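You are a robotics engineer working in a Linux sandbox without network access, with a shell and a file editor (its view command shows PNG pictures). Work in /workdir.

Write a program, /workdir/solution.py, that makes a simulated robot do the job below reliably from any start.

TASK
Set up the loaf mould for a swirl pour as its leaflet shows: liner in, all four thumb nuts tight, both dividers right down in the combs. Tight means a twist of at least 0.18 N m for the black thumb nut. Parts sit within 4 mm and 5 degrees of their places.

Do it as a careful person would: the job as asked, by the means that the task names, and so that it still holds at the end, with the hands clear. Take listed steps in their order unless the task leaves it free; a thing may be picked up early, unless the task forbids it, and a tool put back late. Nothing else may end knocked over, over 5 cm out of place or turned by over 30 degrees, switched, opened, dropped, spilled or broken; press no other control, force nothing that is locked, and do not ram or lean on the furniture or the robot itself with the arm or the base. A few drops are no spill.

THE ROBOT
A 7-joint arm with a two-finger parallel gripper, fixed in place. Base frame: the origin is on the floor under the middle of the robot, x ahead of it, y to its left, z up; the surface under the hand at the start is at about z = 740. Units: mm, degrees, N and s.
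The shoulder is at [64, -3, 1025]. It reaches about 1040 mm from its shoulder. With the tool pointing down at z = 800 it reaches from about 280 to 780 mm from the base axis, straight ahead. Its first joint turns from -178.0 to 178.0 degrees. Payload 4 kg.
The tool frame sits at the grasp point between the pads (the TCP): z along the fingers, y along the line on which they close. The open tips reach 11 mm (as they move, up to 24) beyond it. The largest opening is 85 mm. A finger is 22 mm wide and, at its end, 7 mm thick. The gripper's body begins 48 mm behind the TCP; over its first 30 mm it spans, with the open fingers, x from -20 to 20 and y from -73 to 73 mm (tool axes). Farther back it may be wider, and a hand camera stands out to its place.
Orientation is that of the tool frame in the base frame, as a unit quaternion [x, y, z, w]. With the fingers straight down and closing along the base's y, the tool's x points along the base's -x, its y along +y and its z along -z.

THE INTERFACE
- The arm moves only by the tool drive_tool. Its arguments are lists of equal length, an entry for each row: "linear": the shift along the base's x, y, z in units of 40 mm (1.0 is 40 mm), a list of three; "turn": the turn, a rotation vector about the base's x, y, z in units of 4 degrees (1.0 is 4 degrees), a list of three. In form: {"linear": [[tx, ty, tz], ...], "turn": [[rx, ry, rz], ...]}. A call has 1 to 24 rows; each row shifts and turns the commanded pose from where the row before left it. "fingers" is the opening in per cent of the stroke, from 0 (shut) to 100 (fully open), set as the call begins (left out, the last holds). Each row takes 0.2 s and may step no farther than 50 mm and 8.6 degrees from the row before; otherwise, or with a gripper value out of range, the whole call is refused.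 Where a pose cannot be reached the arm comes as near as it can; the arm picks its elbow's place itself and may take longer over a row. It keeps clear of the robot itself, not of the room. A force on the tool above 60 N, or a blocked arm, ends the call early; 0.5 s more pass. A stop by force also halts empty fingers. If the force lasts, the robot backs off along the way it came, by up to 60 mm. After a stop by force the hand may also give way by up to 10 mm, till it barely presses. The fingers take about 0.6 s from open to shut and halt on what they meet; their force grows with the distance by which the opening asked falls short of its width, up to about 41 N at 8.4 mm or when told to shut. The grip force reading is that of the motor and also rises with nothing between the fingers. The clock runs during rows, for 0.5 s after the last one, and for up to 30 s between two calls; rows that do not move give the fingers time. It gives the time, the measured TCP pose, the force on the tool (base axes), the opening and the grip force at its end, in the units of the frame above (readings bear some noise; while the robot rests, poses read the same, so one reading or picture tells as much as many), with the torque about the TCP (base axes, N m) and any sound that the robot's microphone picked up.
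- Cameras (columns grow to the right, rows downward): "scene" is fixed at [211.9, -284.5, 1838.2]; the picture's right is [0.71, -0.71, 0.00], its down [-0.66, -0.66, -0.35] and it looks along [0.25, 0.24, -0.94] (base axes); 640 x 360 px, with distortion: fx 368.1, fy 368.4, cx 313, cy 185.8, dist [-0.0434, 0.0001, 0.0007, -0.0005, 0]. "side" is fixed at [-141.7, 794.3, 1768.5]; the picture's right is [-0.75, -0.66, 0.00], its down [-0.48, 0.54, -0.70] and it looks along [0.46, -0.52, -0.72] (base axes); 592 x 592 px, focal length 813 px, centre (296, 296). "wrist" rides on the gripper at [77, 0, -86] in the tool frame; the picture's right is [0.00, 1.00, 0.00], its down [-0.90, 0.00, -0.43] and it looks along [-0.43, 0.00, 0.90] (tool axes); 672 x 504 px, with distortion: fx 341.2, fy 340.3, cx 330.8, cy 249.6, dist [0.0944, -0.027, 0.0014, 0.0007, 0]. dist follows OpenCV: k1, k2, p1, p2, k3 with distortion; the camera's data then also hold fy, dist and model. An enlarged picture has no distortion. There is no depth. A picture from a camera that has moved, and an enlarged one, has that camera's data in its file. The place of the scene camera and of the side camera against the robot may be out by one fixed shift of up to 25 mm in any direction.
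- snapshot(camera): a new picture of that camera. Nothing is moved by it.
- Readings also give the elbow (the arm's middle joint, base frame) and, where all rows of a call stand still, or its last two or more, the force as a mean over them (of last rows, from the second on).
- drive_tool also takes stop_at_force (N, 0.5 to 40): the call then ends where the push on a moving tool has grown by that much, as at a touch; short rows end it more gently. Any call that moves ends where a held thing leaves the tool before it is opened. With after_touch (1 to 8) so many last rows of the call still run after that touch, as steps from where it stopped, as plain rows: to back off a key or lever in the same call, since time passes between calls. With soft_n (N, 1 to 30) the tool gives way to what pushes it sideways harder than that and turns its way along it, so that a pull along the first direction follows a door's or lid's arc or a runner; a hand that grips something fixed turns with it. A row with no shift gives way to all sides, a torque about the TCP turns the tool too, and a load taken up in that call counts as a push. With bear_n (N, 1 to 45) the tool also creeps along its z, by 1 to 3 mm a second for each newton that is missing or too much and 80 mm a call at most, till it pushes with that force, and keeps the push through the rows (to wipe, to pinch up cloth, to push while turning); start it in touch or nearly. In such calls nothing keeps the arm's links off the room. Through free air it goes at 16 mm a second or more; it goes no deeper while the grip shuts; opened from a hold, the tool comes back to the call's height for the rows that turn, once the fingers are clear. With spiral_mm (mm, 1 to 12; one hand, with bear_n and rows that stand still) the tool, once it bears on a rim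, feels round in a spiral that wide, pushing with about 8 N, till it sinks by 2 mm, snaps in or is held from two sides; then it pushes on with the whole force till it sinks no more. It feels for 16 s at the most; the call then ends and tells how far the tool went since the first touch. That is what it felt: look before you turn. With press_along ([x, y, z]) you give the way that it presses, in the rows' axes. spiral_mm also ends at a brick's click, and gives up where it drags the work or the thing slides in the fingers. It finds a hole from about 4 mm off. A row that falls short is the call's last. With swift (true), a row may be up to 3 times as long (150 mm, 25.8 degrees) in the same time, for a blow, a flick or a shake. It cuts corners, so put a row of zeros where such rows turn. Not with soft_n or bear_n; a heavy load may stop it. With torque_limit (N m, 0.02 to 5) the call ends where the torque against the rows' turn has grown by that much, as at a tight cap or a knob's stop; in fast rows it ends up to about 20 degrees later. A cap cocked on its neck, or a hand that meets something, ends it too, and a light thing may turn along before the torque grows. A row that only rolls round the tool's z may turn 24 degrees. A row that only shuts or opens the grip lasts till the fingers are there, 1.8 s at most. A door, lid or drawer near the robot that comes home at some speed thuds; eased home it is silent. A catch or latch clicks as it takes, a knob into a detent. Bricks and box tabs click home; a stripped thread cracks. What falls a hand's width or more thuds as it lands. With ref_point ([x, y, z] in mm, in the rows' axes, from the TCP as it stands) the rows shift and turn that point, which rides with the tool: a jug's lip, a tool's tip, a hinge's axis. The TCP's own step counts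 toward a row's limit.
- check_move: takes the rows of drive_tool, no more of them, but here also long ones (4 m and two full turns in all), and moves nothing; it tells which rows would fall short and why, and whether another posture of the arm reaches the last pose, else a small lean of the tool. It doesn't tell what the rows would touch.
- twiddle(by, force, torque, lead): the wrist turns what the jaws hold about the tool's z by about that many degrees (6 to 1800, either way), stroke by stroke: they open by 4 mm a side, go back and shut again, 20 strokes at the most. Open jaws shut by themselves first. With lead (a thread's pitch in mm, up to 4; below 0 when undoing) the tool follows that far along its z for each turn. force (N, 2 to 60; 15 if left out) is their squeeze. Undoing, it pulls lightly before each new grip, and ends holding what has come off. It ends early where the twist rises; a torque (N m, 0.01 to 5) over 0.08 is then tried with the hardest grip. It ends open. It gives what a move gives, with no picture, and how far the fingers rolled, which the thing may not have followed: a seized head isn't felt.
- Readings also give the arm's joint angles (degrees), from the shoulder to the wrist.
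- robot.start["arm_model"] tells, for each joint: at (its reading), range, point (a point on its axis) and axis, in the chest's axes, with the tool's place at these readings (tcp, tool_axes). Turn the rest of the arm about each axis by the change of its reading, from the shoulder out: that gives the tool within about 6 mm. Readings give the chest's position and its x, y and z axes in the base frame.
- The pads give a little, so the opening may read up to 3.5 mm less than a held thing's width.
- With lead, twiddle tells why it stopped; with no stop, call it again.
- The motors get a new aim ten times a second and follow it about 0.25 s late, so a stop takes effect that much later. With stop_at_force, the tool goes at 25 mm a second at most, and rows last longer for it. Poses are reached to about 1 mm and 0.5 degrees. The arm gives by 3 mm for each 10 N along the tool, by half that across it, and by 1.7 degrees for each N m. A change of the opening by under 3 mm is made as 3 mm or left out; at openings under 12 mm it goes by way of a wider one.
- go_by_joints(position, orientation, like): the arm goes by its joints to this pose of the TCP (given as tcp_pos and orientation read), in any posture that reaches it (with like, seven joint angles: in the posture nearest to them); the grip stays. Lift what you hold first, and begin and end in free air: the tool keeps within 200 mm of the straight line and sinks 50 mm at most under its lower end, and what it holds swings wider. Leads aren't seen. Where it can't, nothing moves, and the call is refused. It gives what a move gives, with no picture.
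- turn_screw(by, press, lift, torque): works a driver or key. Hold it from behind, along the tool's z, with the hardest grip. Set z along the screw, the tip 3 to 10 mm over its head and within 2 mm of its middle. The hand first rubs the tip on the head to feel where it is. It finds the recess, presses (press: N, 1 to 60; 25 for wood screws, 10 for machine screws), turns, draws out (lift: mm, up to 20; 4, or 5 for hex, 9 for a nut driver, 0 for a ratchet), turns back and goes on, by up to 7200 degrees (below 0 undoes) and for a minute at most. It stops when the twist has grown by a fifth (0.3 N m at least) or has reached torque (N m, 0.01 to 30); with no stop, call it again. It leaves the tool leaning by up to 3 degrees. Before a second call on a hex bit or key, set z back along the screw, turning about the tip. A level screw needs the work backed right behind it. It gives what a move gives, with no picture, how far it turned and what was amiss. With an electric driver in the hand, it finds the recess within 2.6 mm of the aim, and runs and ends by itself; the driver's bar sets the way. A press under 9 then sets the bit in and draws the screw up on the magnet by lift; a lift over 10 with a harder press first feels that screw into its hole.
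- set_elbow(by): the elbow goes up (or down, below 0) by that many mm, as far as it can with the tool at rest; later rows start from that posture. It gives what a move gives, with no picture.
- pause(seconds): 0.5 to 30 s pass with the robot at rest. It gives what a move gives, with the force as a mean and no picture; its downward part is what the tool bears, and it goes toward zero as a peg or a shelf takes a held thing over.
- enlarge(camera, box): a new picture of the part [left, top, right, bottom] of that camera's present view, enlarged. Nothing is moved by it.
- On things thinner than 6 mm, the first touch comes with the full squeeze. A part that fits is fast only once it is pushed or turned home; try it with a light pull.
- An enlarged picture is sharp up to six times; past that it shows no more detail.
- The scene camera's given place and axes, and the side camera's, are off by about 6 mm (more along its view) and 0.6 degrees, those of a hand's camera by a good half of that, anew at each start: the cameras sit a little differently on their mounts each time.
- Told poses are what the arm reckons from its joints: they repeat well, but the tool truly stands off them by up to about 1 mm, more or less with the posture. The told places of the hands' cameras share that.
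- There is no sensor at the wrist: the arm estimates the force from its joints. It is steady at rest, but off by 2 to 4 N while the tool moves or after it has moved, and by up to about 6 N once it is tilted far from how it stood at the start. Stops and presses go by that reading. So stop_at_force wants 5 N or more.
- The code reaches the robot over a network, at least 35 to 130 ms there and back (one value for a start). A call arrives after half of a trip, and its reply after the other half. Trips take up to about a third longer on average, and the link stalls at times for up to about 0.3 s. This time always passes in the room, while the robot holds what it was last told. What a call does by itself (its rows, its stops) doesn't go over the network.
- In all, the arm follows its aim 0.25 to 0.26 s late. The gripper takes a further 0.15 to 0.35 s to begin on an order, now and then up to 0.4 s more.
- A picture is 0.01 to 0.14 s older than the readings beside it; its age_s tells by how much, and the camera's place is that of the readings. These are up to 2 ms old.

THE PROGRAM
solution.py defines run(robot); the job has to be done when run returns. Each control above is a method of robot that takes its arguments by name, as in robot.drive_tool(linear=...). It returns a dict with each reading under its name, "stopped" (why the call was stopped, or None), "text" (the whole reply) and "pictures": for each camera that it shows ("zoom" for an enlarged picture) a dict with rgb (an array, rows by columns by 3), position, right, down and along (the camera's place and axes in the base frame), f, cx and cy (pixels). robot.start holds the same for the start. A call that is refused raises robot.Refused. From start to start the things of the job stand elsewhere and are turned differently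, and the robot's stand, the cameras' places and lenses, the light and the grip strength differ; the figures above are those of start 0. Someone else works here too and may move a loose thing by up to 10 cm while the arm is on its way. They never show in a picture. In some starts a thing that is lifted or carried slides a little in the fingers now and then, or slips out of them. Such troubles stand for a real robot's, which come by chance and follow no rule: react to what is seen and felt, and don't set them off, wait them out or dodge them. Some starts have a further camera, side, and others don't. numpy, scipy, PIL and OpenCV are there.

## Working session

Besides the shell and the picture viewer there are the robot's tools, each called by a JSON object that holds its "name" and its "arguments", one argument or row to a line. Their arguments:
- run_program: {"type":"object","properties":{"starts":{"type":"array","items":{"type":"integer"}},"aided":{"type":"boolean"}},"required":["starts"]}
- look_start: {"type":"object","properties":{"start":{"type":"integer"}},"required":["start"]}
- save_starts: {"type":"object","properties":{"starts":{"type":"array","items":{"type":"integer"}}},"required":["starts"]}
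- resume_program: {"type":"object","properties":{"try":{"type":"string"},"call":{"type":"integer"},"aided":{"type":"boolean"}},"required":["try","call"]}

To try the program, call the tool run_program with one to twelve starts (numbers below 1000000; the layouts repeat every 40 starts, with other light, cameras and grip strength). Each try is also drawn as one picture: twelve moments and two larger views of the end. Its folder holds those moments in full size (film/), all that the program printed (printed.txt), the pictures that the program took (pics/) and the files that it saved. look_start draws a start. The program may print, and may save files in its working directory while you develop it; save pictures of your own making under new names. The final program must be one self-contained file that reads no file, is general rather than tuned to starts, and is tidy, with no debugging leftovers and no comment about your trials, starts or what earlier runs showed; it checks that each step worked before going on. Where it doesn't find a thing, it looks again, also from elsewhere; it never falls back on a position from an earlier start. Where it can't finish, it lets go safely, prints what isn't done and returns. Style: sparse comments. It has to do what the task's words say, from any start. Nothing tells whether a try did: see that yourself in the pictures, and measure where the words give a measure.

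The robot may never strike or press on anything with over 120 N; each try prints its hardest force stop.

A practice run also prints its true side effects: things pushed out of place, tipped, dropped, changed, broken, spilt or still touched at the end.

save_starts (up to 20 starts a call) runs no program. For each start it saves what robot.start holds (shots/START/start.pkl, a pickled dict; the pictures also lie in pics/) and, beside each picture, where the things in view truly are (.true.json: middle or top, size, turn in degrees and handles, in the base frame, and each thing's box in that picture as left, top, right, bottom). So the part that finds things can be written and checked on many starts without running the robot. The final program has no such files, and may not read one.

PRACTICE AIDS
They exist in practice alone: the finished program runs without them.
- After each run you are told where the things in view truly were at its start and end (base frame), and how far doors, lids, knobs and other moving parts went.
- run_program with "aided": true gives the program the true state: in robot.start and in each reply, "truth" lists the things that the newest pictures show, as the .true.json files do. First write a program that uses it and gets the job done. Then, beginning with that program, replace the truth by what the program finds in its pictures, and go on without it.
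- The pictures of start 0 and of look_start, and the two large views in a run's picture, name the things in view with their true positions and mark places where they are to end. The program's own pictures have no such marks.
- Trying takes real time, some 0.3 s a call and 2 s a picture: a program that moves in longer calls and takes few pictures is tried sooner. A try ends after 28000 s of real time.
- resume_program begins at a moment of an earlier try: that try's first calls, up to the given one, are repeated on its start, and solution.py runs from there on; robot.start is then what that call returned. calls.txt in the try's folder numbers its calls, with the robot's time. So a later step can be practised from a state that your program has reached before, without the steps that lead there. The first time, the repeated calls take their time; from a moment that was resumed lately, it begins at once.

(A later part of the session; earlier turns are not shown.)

```bash
cd /workdir && ls && ls src && wc -l src/*.py && cat src/a_geom.py src/b_shapes.py
```

```text
__pycache__
cal.py
dev.py
e1.py
e10.py
e11.py
e12.py
e13.py
e14.py
e15.py
e16.py
e2.py
e3.py
e4.py
e5.py
e6.py
e7.py
e8.py
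e9.py
geo1.py
ld.py
lg.sh
mk.sh
mont.py
old3
old4
pics
plot.py
runs
shots
solution.py
src
st.py
start0
t1.py
t2.py
t3.py
t4.py
t5.py
t6.py
t7.py
t8.py
t9.py
tru.py
v
vt.py
xlib.py
a_geom.py
b_shapes.py
c_vision.py
d_arm.py
e_job.py
f_nuts.py
g_run.py
   95 src/a_geom.py
  139 src/b_shapes.py
  321 src/c_vision.py
  140 src/d_arm.py
  354 src/e_job.py
  299 src/f_nuts.py
   30 src/g_run.py
 1378 total
import copy

import cv2
import numpy as np
from numpy.lib.stride_tricks import sliding_window_view
from scipy.ndimage import gaussian_filter1d
from scipy.spatial.transform import Rotation


# ---------------------------------------------------------------- frames (mm, degrees)

SAME = np.eye(4)


def frame(p=(0, 0, 0), turn=(0, 0, 0)):
    T = np.eye(4)
    T[:3, :3] = cv2.Rodrigues(np.radians(np.asarray(turn, float)))[0]
    T[:3, 3] = p
    return T


def shift(x, y, z):
    return frame((x, y, z))


def rx(a):
    return frame(turn=(a, 0, 0))


def ry(a):
    return frame(turn=(0, a, 0))


def rz(a):
    return frame(turn=(0, 0, a))


def inv(T):
    out = np.eye(4)
    out[:3, :3] = T[:3, :3].T
    out[:3, 3] = -T[:3, :3].T @ T[:3, 3]
    return out


def apply(T, points):
    return np.asarray(points, float) @ T[:3, :3].T + T[:3, 3]


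def turn_of(T):
    return np.degrees(Rotation.from_matrix(T[:3, :3]).as_rotvec())


def yaw_of(T):
    return np.degrees(np.arctan2(T[1, 0] - T[0, 1], T[0, 0] + T[1, 1]))


def tilt_of(T):
    return np.degrees(np.arccos(np.clip(T[2, 2], -1, 1)))


def wrap(a):
    return (a + 180) % 360 - 180


def norm(v):
    return np.linalg.norm(v, axis=-1)


def unit(v):
    return v / np.maximum(norm(v), 1e-9)[..., None]


def at(T, p):
    out = T.copy()
    out[:3, 3] = p
    return out


def level(T, z):
    return shift(*T[:2, 3], z) @ rz(yaw_of(T))


def box(x, y, z):
    return np.sort(np.array([x, y, z], float), axis=1).T


def clearance(ours, theirs):
    """At least how far two solids (pose, boxes) are apart."""
    def across_faces(T, a, b):
        middle, half = apply(T, a.mean(1))[:, None], ((a[:, 1] - a[:, 0]) / 2 @ abs(T[:3, :3]).T)[:, None]
        return np.maximum(b[:, 0] - middle - half, middle - half - b[:, 1]).max(2)

    T = inv(theirs[0]) @ ours[0]
    return np.maximum(across_faces(T, ours[1], theirs[1]), across_faces(inv(T), theirs[1], ours[1]).T).min()


# ---------------------------------------------------------------- the parts
# A part's frame lies in the middle of its top face, x along its length, z up.

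def rectangle(x0, x1, y0, y1):
    return [(x0, y0), (x1, y0), (x1, y1), (x0, y1)]


def ring(radius, count=12, x=0.0):
    angles = np.arange(count) * 2 * np.pi / count
    return [(x + radius * np.cos(a), radius * np.sin(a)) for a in angles]


def marks_along(a, b):
    count = max(1, int(1.8 * np.sqrt(norm(b - a))))
    return [a + (b - a) * (k + 1) / (count + 1) for k in range(count)]


def sides(outline, z):
    corners = np.c_[np.array(outline, float), np.full(len(outline), z)]
    return [(a, b, np.cross(unit(b - a), (0, 0, 1))) for a, b in zip(corners, np.roll(corners, -1, 0))]


class Shape:
    """Its top outlines run with the part on their left; it outshines its surroundings in one of its colour mixes."""

    def __init__(self, name, mixes, outlines, boxes, size, bevel=0.0, prisms=None):
        self.name, self.mixes, self.size = name, np.float32(mixes), size
        self.boxes, self.bevel = np.array(boxes), bevel
        edges = [side for outline in outlines for side in sides(outline, 0)]
        marks = [(k, p - bevel * (out + (0, 0, 1)), unit(b - a), out)
                 for k, (a, b, out) in enumerate(edges) for p in marks_along(a, b)]
        self.edge, self.points, self.along, self.out = (np.array(m) for m in zip(*marks))
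        self.wire = Wire(self, prisms or [(outlines[0], 0, -size[2])])

    def facing(self, eye):
        return True


class Wire:
    """All edges of a shape's prisms (outline, top, bottom), for a part in any pose and against any background."""

    def __init__(self, shape, prisms):
        self.mixes, self.boxes, self.bevel = np.float32(ANY), shape.boxes, shape.bevel
        self.lines, up = [], np.array([0, 0, 1])
        for outline, top, bottom in prisms:
            rim, down = sides(outline, top), up * (bottom - top)
            for (a, b, out), (_, _, onward) in zip(rim, rim[1:] + rim[:1]):
                self.lines += [(a, b, out, up), (a + down, b + down, out, -up), (b, b + down, out, onward)]
        marks = [(k, p - self.bevel * (m + n), unit(b - a), unit(m + n), (m, n))
                 for k, (a, b, m, n) in enumerate(self.lines) for p in marks_along(a, b)]
        self.edge, self.points, self.along, self.out, self.faces = (np.array(m) for m in zip(*marks))
        self.spacing = (np.array([norm(b - a) for a, b, _, _ in self.lines]) / np.bincount(self.edge))[self.edge]

    def facing(self, eye):
        return (self.faces * unit(eye - self.points)[:, None]).sum(2).max(1) > 0.03


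class Nut:
    """A twelve-sided knob on a round boss: its rims, and the lines down its flanks that make the silhouette."""

    name, size, bevel = 'thumb nut', (28, 28, 15), 0.0

    def __init__(self):
        self.mixes = np.float32(ANY)
        self.boxes = np.array([box((-x, x), (-y, y), z) for radius, z in ((13.6, (0, -10)), (7, (-10, -15)))
                               for x, y in ring(radius, 32)[1:8]])
        marks = []
        for edge, (radius, count, z, face) in enumerate(((14, 12, 0, 1), (14, 12, -10, -1), (7, 16, -15, -1),
                                                         (3.4, 12, 0, 1), (3.4, 12, -15, -1))):
            for a, b, out in sides(ring(radius, count), z):
                faces = (out if radius > 5 else (0, 0, face), (0, 0, face))
                marks += [(edge, a + (b - a) * u, unit(b - a), out, faces) for u in ((.25, .75) if radius > 10 else (.5,))]
        for edge, radius, count, levels in ((5, 14, 12, (-1.5, -5, -8.5)), (6, 7, 16, (-11.5, -13.5))):
            for out in np.c_[ring(1, count), np.zeros(count)]:
                faces = [apply(rz(s * 180 / count), out) for s in (-1, 1)]
                marks += [(edge, radius * out + (0, 0, z), (0, 0, 1), out, faces) for z in levels]
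        self.edge, self.points, self.along, self.out, self.faces = (np.array(m) for m in zip(*marks))

    def facing(self, eye):
        sight = unit(eye - self.points)
        lit = (self.faces * sight[:, None]).sum(2)
        return np.where(self.edge < 5, lit.max(1) > 0.08, (lit.prod(1) < 0) & (abs(sight[:, 2]) < 0.9))


ANY = [(0.7, 0.7, 0.7), (-0.7, -0.7, -0.7), (1.5, 0, -1.5), (-1.5, 0, 1.5)]
PINE = [(2, 0, -1), (0, 0.8, 0.8)]
TABLE_Z = 740.0
WALL_Y, DADO_X, WALL_TOP = 39.5, 123.65, 69.0
ROD_X, ROD_Y, ROD_TOP = 135.0, 58.0, 97.0
RODS = [(sx * ROD_X, sy * ROD_Y) for sx in (-1, 1) for sy in (-1, 1)]

BASE = Shape('base', [(2, 0, -1)],
             [rectangle(-165, 165, -75, 75), rectangle(-145.8, 145.8, 33, 46)[::-1],
              rectangle(-145.8, 145.8, -46, -33)[::-1]],
             [box((-165, 165), (-75, 75), (-20, 0))]
             + [box((x - 4, x + 4), (y - 4, y + 4), (0, ROD_TOP)) for x, y in RODS],
             (330, 150, 20))
LONG = Shape('long wall', PINE,
             [[(-145, -6), (145, -6), (145, 6), (130.3, 6), (130.3, 2), (117, 2), (117, 6),
               (-117, 6), (-117, 2), (-130.3, 2), (-130.3, 6), (-145, 6)]],
             [box((-145, 145), (-6, 2), (-77, 0)), box((-117, 117), (2, 6), (-77, 0)),
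              box((130.3, 145), (2, 6), (-77, 0)), box((-145, -130.3), (2, 6), (-77, 0))],
             (290, 12, 77), 0.2)
SHORT = Shape('short wall', PINE, [rectangle(-37, 37, -6, 6)],
              [box((-37, 37), (-6, 6), (-69, 0))], (74, 12, 69), 0.3)
LINER = Shape('liner', [(0.5, -0.5, 1.3)],
              [rectangle(-122.5, 122.5, -38.5, 38.5), rectangle(-113.3, 113.3, -29.3, 29.3)[::-1]],
              [box((-122.5, 122.5), (-38.5, 38.5), (-3, 0)), box((-116.5, 116.5), (-32.5, 32.5), (-73, 0))],
              (245, 77, 73))
COMB = Shape('comb', [(2, -1, -1)],
             [[(72, 11), (-72, 11), (-72, -11), (-26, -11), (-26, -40), (-11.9, -40), (-11.9, -22.5),
               (-8.1, -22.5), (-8.1, -40), (8.1, -40), (8.1, -22.5), (11.9, -22.5), (11.9, -40),
               (26, -40), (26, -11), (72, -11)], ring(4, x=-ROD_Y)[::-1], ring(4, x=ROD_Y)[::-1]],
             [box((-72, 72), (-11, 11), (-14, 0)), box((-26, 26), (-40, -11), (-8, 0))],
             (144, 51, 14))
DIVIDER = Shape('divider', [(0.3, 0.5, 0.7)], [rectangle(-111.5, 111.5, -1.5, 1.5)],
                [box((-111.5, 111.5), (-1.5, 1.5), (-100, 0))], (223, 3, 100))
NUT = Nut()
BOARD = Shape('fittings board', [(2, 0, -2)], [rectangle(-160, 160, -125, 125)],
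              [box((-160, 160), (-125, 125), (-11, 0))], (320, 250, 11), 0.5)
SLAB = np.array([box((-2000, 2000), (-2000, 2000), (-1000, 0))])
CAMERA_AND_WRIST = np.array([box((35, 105), (-45, 45), (-125, -72)), box((-55, 55), (-55, 55), (-360, -150))])


def tip_reach(gap):
    return 24.2 - 0.94 * (57.15 - np.sqrt(57.15 ** 2 - (gap / 2 - 5) ** 2))


def hand_boxes(gap):
    h, tip = gap / 2, tip_reach(gap)
    boxes = [box((-20, 20), (-45, 45), (-80, -48)), box((-38, 38), (-45, 45), (-150, -72))]
    for s in (-1, 1):
        boxes += [box((-11, 11), (s * h, s * (h + 7.5)), (tip - 40, tip)),
                  box((-11, 11), (s * h, s * (h + 14)), (tip - 45, tip - 18)),
                  box((-14, 14), (s * h, s * (h + 30)), (tip - 65, tip - 38)),
                  box((-20, 20), (s * min(h + 4, 14), s * (h + 22)), (-75, tip - 46))]
    return np.array(boxes)
```

```bash
cd /workdir && cat src/c_vision.py
```

```text
# ---------------------------------------------------------------- seeing

MOUNT = shift(76.85, 0, -86.35) @ ry(-25.51) @ rz(90)
ROUNDING = 0.5


def told_pose(picture):
    T = frame(picture['position'])
    axes = np.c_[picture['right'], picture['down'], picture['along']]
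    T[:3, :3] = Rotation.from_matrix(axes).as_matrix()
    return T


def hidden(points, eye, solids):
    """Which points lie behind any of the solids (pose, boxes, margin) as seen from the eye."""
    out = np.zeros(len(points), bool)
    for T, boxes, margin in solids:
        origin = apply(inv(T), eye)
        ray = (apply(inv(T), points) - origin)[:, None]
        ray = np.where(abs(ray) < 1e-9, 1e-9, ray)
        a, b = (boxes[:, 0] - margin - origin) / ray, (boxes[:, 1] + margin - origin) / ray
        enter, leave = np.minimum(a, b).max(2), np.maximum(a, b).min(2)
        out |= ((enter < leave) & (enter < 1) & (leave > 0)).any(1)
    return out


class View:
    """A picture of the hand camera; `mend` is the camera's true pose against its told one."""

    def __init__(self, picture, gap, mend):
        self.rgb = np.asarray(picture['rgb'])
        self.told = told_pose(picture)
        self.hand = self.told @ inv(MOUNT)
        self.cam = self.told @ mend
        self.f = np.array([picture['f'], picture.get('fy', picture['f'])])
        self.centre = np.array([picture['cx'], picture['cy']]) - 0.5
        self.dist = np.asarray(picture.get('dist', np.zeros(5)), float)
        self.gap = gap

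    def from_hand(self):
        view = copy.copy(self)
        view.cam, view.hand = inv(self.hand) @ self.cam, SAME
        return view

    def colours(self, pixels):
        flat = pixels.reshape(len(pixels), -1, 2).astype(np.float32)
        rgb = cv2.remap(self.rgb.astype(np.float32), flat, None, cv2.INTER_LINEAR, borderMode=cv2.BORDER_REPLICATE)
        return rgb.reshape(*pixels.shape[:-1], 3)

    def project(self, points, cam=None):
        q = apply(inv(self.cam if cam is None else cam), points)
        z = np.maximum(q[..., 2], 1e-3)
        x, y = q[..., 0] / z, q[..., 1] / z
        k1, k2, p1, p2, k3 = self.dist
        r2 = np.minimum(x * x + y * y, 2)
        g = 1 + r2 * (k1 + r2 * (k2 + r2 * k3))
        return np.stack([x * g + 2 * p1 * x * y + p2 * (r2 + 2 * x * x),
                         y * g + p1 * (r2 + 2 * y * y) + 2 * p2 * x * y], -1) * self.f + self.centre

    def inside(self, pixels, border):
        return ((pixels >= border) & (pixels <= np.array(self.rgb.shape[1::-1]) - 1 - border)).all(-1)

    def hand_mask(self, margin=1.5):
        mask = np.zeros(self.rgb.shape[:2], np.uint8)
        for lo, hi in hand_boxes(self.gap):
            steps = np.linspace(lo - margin, hi + margin, 5).T
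            points = apply(self.hand, np.stack(np.meshgrid(*steps), -1).reshape(-1, 3))
            ahead = apply(inv(self.cam), points)[:, 2] > 10
            if ahead.sum() > 2:
                cv2.fillConvexPoly(mask, cv2.convexHull(self.project(points[ahead]).astype(np.int32)), 1)
        return mask

    def thrown_on(self, grid, margin):
        """The colours at a grid of points, and where neither the hand nor the picture's rim is within the margin."""
        pixel = self.project(grid).astype(np.float32)
        free = cv2.remap(1 - self.hand_mask(), pixel, None, cv2.INTER_NEAREST)
        return self.colours(pixel), cv2.erode(free, np.ones((margin, margin)))

    def outline(self, shape, T, solids):
        """Which of the shape's points show, their pixels, and the way their edges run there."""
        points, eye = apply(T, shape.points), self.cam[:3, 3]
        pixel = self.project(points)
        tangent = unit(self.project(apply(T, shape.points + 0.3 * shape.along)) - pixel)
        seen = self.inside(pixel, 4) & shape.facing(apply(inv(T), eye))
        seen[seen] = ~hidden(points[seen], eye, solids + [(T, shape.boxes, -0.3 - shape.bevel)])
        return seen, pixel, tangent

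    def edges(self, shape, T, width, solids):
        """Seeks the shape's outline within `width` px of where T puts it."""
        seen, pixel, tangent = self.outline(shape, T, solids + [(self.hand, hand_boxes(self.gap), 1.5)])
        normal = tangent[:, ::-1] * (1, -1)
        per_mm = ((self.project(apply(T, shape.points + 0.3 * shape.out)) - pixel) * normal).sum(1) / 0.3
        normal *= (np.where(per_mm < 0, -1, 1) * np.hypot(1, ROUNDING * per_mm))[:, None]
        steps = np.arange(-width - 2.5, width + 2.6, 0.25)
        grid = (pixel[:, None, None] + steps[:, None, None] * normal[:, None, None]
                + np.arange(-1.5, 2)[:, None] * tangent[:, None, None])
        profile = self.colours(grid).mean(2) @ shape.mixes.T
        fall = (-4 * gaussian_filter1d(profile, 2.5, axis=1, order=1)).max(2)
        peak = (fall >= np.roll(fall, 1, 1)) & (fall > np.roll(fall, -1, 1)) & (abs(steps) <= width) & (fall > 5)
        worth = np.where(peak, np.sqrt(np.clip(fall, 0, 40)) * np.exp(-0.5 * (steps / width) ** 2), 0)
        best, row = np.clip(worth.argmax(1), 1, len(steps) - 2), np.arange(len(pixel))
        a, b, c = (fall[row, best + k] for k in (-1, 0, 1))
        offset = steps[best] + 0.125 * (a - c) / np.minimum(a - 2 * b + c, -1e-6)
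        return seen, seen & peak.any(1), pixel + normal * offset[:, None], unit(normal) / norm(normal)[:, None]


def solve(misfit, x, mean, sigma, scale):
    """Robust Gauss-Newton steps on pixel misfits under a Gaussian prior."""
    for _ in range(4):
        r = misfit(x)
        J = np.stack([(misfit(x + 0.01 * e) - r) / 0.01 for e in np.eye(len(x))], 1)
        weight = 1 / (1 + (r / scale) ** 2) ** 2 / max(scale, 0.5) ** 2
        H = J.T @ (J * weight[:, None]) + np.diag(1 / sigma ** 2)
        x = x - np.linalg.solve(H, J.T @ (weight * r) + (x - mean) / sigma ** 2)
    return x, np.sqrt(np.diag(np.linalg.inv(H)))


class Fit:
    """Pose T of a rigid group of (shape, relative pose), fitted to its edges in some views."""

    def __init__(self, group, T, views, sigma, solids=(), widths=(6, 3, 2, 1.5)):
        sigma, x = np.array(sigma, float), np.zeros(6)
        for width in widths:
            now, self.marks, seen, met = T @ frame(x[:3], x[3:]), [], [], []
            for i, (shape, rel) in enumerate(group):
                others = list(solids) + [(now @ r, s.boxes, -0.2) for k, (s, r) in enumerate(group) if k != i]
                for view in views:
                    visible, found, pixel, normal = view.edges(shape, now @ rel, width, others)
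                    self.marks.append((view, apply(rel, shape.points[found]), pixel[found], normal[found]))
                    seen += list(shape.edge[visible] + 100 * i)
                    met += list(shape.edge[found] + 100 * i)

            def misfit(x):
                pose = T @ frame(x[:3], x[3:])
                return np.concatenate([((view.project(apply(pose, points)) - pixel) * normal).sum(1)
                                       for view, points, pixel, normal in self.marks])

            x, self.sigma = solve(misfit, x, np.zeros(6), sigma, width / 2.5)
        self.T = T @ frame(x[:3], x[3:])
        hit = np.array(met, int)[abs(misfit(x)) < 0.8]
        self.seen, self.share = len(seen), len(hit) / max(len(seen), 1)
        self.by_edge = np.mean([np.mean(hit == e) * len(hit) / seen.count(e) for e in set(seen)]) if len(hit) else 0.0


def level_grid(z, centre, radius, cell):
    steps = np.arange(-radius, radius, cell)
    return np.stack(np.meshgrid(centre[0] + steps, centre[1] + steps, [z]), -1)[:, :, 0]


def flat_slopes(views, mix, grid):
    """Edge directions of the views, thrown onto a level grid and averaged."""
    total, count = np.zeros(grid.shape[:2] + (2,), np.float32), np.zeros(grid.shape[:2], np.float32)
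    for view in views:
        rgb, valid = view.thrown_on(grid, 5)
        slope = np.stack(np.gradient(cv2.GaussianBlur(rgb @ mix, (0, 0), 0.9))[::-1], -1)
        total += slope / (norm(slope) + 8)[..., None] * valid[..., None]
        count += valid
    return total / np.maximum(count, 1)[..., None]


def dark_spots(views, centre, radius):
    """Places on the table where at least two views show a dark spot of a nut's size, the clearest first."""
    grid = level_grid(TABLE_Z + 17, centre, radius, 2)
    least, count = np.full(grid.shape[:2], 9.0), np.zeros(grid.shape[:2])
    for view in views:
        rgb, valid = view.thrown_on(grid, 17)
        light = np.log(cv2.GaussianBlur(rgb.max(2), (0, 0), 2) + 10)
        around = np.sort([np.roll(light, np.rint(step).astype(int), (0, 1)) for step in ring(12.5)], 0)[1]
        least = np.where(valid, np.minimum(least, around - cv2.GaussianBlur(light, (0, 0), 2)), least)
        count += valid
    least = cv2.GaussianBlur(np.where((count > 1) & (norm(grid[..., :2] - centre) < radius - 26), least, 0), (0, 0), 1.5)
    peaks = (least == cv2.dilate(least, np.ones((15, 15)))) & (least > 0.25)
    DBG[:] = [least, np.sort(-least[peaks])]
    return list(grid[peaks][np.argsort(-least[peaks])])


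def search(shape, views, z, centre, radius, yaws, count=4, cell=1.5):
    """The best few level poses of the shape with its top at z, as (score, pose)."""
    half = int(norm(shape.points).max() / cell) + 2
    grid = level_grid(z, centre, radius + half * cell, cell)
    slopes = flat_slopes(views, shape.mixes[0], grid)
    size = len(slopes) - 2 * half
    along_x, along_y = slopes[..., 0].copy(), slopes[..., 1].copy()
    best, best_yaw = np.full((size, size), -1.0), np.zeros((size, size))
    for yaw in yaws:
        cells = np.rint(apply(rz(yaw), shape.points)[:, :2] / cell).astype(int) + half
        outward = apply(rz(yaw), shape.out)
        score = np.zeros((size, size), np.float32)
        for edge in range(shape.edge[-1] + 1):
            members = np.flatnonzero(shape.edge == edge)
            across = cv2.addWeighted(along_x, -outward[members[0], 0], along_y, -outward[members[0], 1], 0)
            for i, j in cells[members]:
                score += across[j:j + size, i:i + size]
        best_yaw[score > best] = yaw
        best = np.maximum(best, score)
    found = []
    for _ in range(count):
        j, i = np.unravel_index(best.argmax(), best.shape)
        pose = frame(grid[j + half, i + half]) @ rz(best_yaw[j, i])
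        found.append((best[j, i] / len(shape.points), pose))
        local = apply(inv(pose), grid[half:half + size, half:half + size])
        best[(abs(local[..., 0]) < shape.size[0] * 0.6) & (abs(local[..., 1]) < max(shape.size[1] * 0.6, 12))] = -1
    return found


def edge_windows(view, point, reach):
    """Sharp edges round a point in eight directions, as a window for each pixel: every second one within `reach`."""
    half = int(norm(view.project(point + 22 * view.cam[:3, 0]) - view.project(point))) + 2 * reach
    corner = np.rint(view.project(point)) - half
    patch = view.colours(corner + np.stack(np.meshgrid(*[np.arange(2 * half)] * 2), -1))
    down, right = np.gradient(cv2.GaussianBlur(patch, (0, 0), 0.9), axis=(0, 1))
    full = np.hypot(norm(down), norm(right)) + 1e-3
    sharp = np.maximum(full - cv2.GaussianBlur(full, (0, 0), 2.5), 0)
    maps = [(norm(down * np.cos(a) - right * np.sin(a)) / full) ** 6 * sharp / (sharp + 3)
            for a in np.arange(8) * np.pi / 8]
    maps = np.array([cv2.GaussianBlur(cv2.dilate(m, np.ones((3, 3))), (0, 0), 1.2) for m in maps])
    return sliding_window_view(maps, (2 * reach + 1,) * 2, (1, 2))[..., ::2, ::2], corner + reach


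def edge_maps(view, margin=1.5):
    """How clearly an edge runs through each pixel in each of eight directions, from 0 to 1; NaN on the hand."""
    down, right = np.gradient(cv2.GaussianBlur(view.rgb.astype(np.float32), (0, 0), 0.9), axis=(0, 1))
    full, maps = np.hypot(norm(down), norm(right)) + 1e-3, []
    for a in np.arange(8) * np.pi / 8:
        slope = full * (norm(down * np.cos(a) - right * np.sin(a)) / full) ** 6
        sharp = np.maximum(slope - cv2.GaussianBlur(slope, (0, 0), 2.5), 0)
        maps.append(cv2.GaussianBlur(cv2.dilate(sharp / (sharp + 3), np.ones((3, 3))), (0, 0), 0.8))
    return np.where(view.hand_mask(margin), np.nan, maps).astype(np.float32)


def evidence(view, maps, points, along):
    """The maps' values where edges through these points would show, or NaN, and the edges' lengths in px."""
    pixel = view.project(points)
    tangent = view.project(points + along) - pixel
    way = np.rint(np.arctan2(tangent[..., 1], tangent[..., 0]) * 8 / np.pi).astype(int) % 8
    inside = view.inside(pixel, 2)
    i, j = np.moveaxis(np.rint(pixel * inside[..., None]).astype(int), -1, 0)
    return np.where(inside, maps[way, j, i], np.nan), norm(tangent)


def support(wire, poses, view, maps, par, marks=slice(None)):
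    """For each pose, by how much the edges that would show are clearer than `par`."""
    turns, places = poses[:, :3, :3], poses[:, None, :3, 3]
    sight = unit((view.cam[:3, 3] - places) @ turns - wire.points[marks])
    shows = np.einsum('nmk,mfk->nmf', sight, wire.faces[marks]).max(2) > 0.03
    turned = [vectors[marks] @ turns.transpose(0, 2, 1) for vectors in (wire.points, wire.along)]
    value, length = evidence(view, maps, turned[0] + places, turned[1])
    return np.nansum((value - par) * shows * np.minimum(length * wire.spacing[marks], 4), 1)


def slide_of(wire, grip, views):
    """Where a slab has slid to in the jaws, by those of its edges that stay put between views from the hand."""
    maps = np.min([edge_maps(view, -3) for view in views], 0)
    ahead = apply(grip, wire.points)[:, 0] > -45
    corners = ahead & (abs(wire.along[:, 1]) > 0.9)
    slides = np.array([[shift(x, 0, z) for x in np.arange(-12, 12.1, 0.5)] for z in range(-16, 17)])
    poses, costs = [], []
    for pitch in np.r_[-36:-10, -10:10:0.5, 10:37]:
        tried = slides @ ry(pitch) @ grip
        cost = 0.5 * (norm(slides[..., :3, 3]) + abs(pitch))
        worth = support(wire, tried.reshape(-1, 4, 4), views[0], maps, 0.2, corners).reshape(cost.shape) - cost
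        best = np.arange(len(tried)), worth.argmax(1)
        poses.append(tried[best])
        costs.append(cost[best])
    poses = np.array([shift(0, y, 0) @ rx(roll) for y in (-.4, 0, .4) for roll in (-.5, 0, .5)])[:, None] @ np.concatenate(poses)
    worth = np.array([support(wire, some, views[0], maps, 0.3, ahead) - np.concatenate(costs) for some in poses])
    DBG[:] = [worth.max(), maps]
    return poses[np.unravel_index(worth.argmax(), worth.shape)]


def search_nut(views, point, spread):
    """The fit of a nut that lies any way up with its middle within `spread` of the point."""
    shifts = np.stack(np.meshgrid(*[np.arange(-s, s + 0.1, 0.7) for s in spread]), -1).reshape(-1, 3)
    tables = []
    for view in views:
        moves = np.rint((view.project(point + shifts) - view.project(point)) / 2).astype(int)
        reach = abs(moves).max()
        tables.append((view, moves + reach, *edge_windows(view, point, 2 * reach)))
    found = []
    for tilt in np.arange(0, 181, 10):
        for yaw in np.linspace(0, 360, 1 + int(44 * np.sin(np.radians(tilt))), endpoint=False):
            T = frame(point) @ rz(yaw) @ ry(tilt) @ shift(0, 0, 6)
            score = np.zeros(len(shifts))
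            for view, moves, windows, corner in tables:
                seen, pixel, tangent = view.outline(NUT, T, [])
                i, j = np.rint(pixel[seen] - corner).astype(int).T
                way = np.rint(np.arctan2(*tangent[seen].T[::-1]) * 8 / np.pi).astype(int) % 8
                score += (windows[way, j, i].sum(0) - 0.2 * len(way))[moves[:, 1], moves[:, 0]]
            found.append((score.max(), frame(shifts[score.argmax()]) @ T))
    best = []
    for _, T in sorted(found, key=lambda f: -f[0]):
        if len(best) < 4 and all(T[:3, 2] @ other[:3, 2] < 0.9 for other in best):
            best.append(T)
    fits = [Fit([(NUT, SAME)], T @ rz(spin), views, (1.5, 1.5, 1.5, 5, 5, 8), widths=(5, 3, 2, 2))
            for T in best for spin in (0, 10, 20)]
    DBG[:] = fits
    return max(fits, key=lambda fit: fit.seen * (fit.share - 0.5))
DBG = []


def calibrate(views, base):
    """The camera's mounting error and the base's pose, from views of the bare base."""
    x = np.zeros(12)
    sigma = np.array([20, 20, 20, 0.1, 0.1, 5, 4, 4, 5, 0.5, 0.5, 0.5])
    for width in (14, 8, 4, 2, 1.5):
        marks, seen = [], 0
        for view in views:
            view.cam = view.told @ frame(x[6:9], x[9:])
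            visible, found, pixel, normal = view.edges(BASE, base @ frame(x[:3], x[3:6]), width, [])
            marks.append((view, BASE.points[found], pixel[found], normal[found]))
            seen += visible.sum()

        def misfit(x):
            pose, mend = base @ frame(x[:3], x[3:6]), frame(x[6:9], x[9:])
            return np.concatenate([((view.project(apply(pose, points), view.told @ mend) - pixel) * normal).sum(1)
                                   for view, points, pixel, normal in marks])

        x, _ = solve(misfit, x, np.zeros(12), sigma, width / 2.5)
    return frame(x[6:9], x[9:]), base @ frame(x[:3], x[3:6]), (abs(misfit(x)) < 0.8).sum() / max(seen, 1)
```

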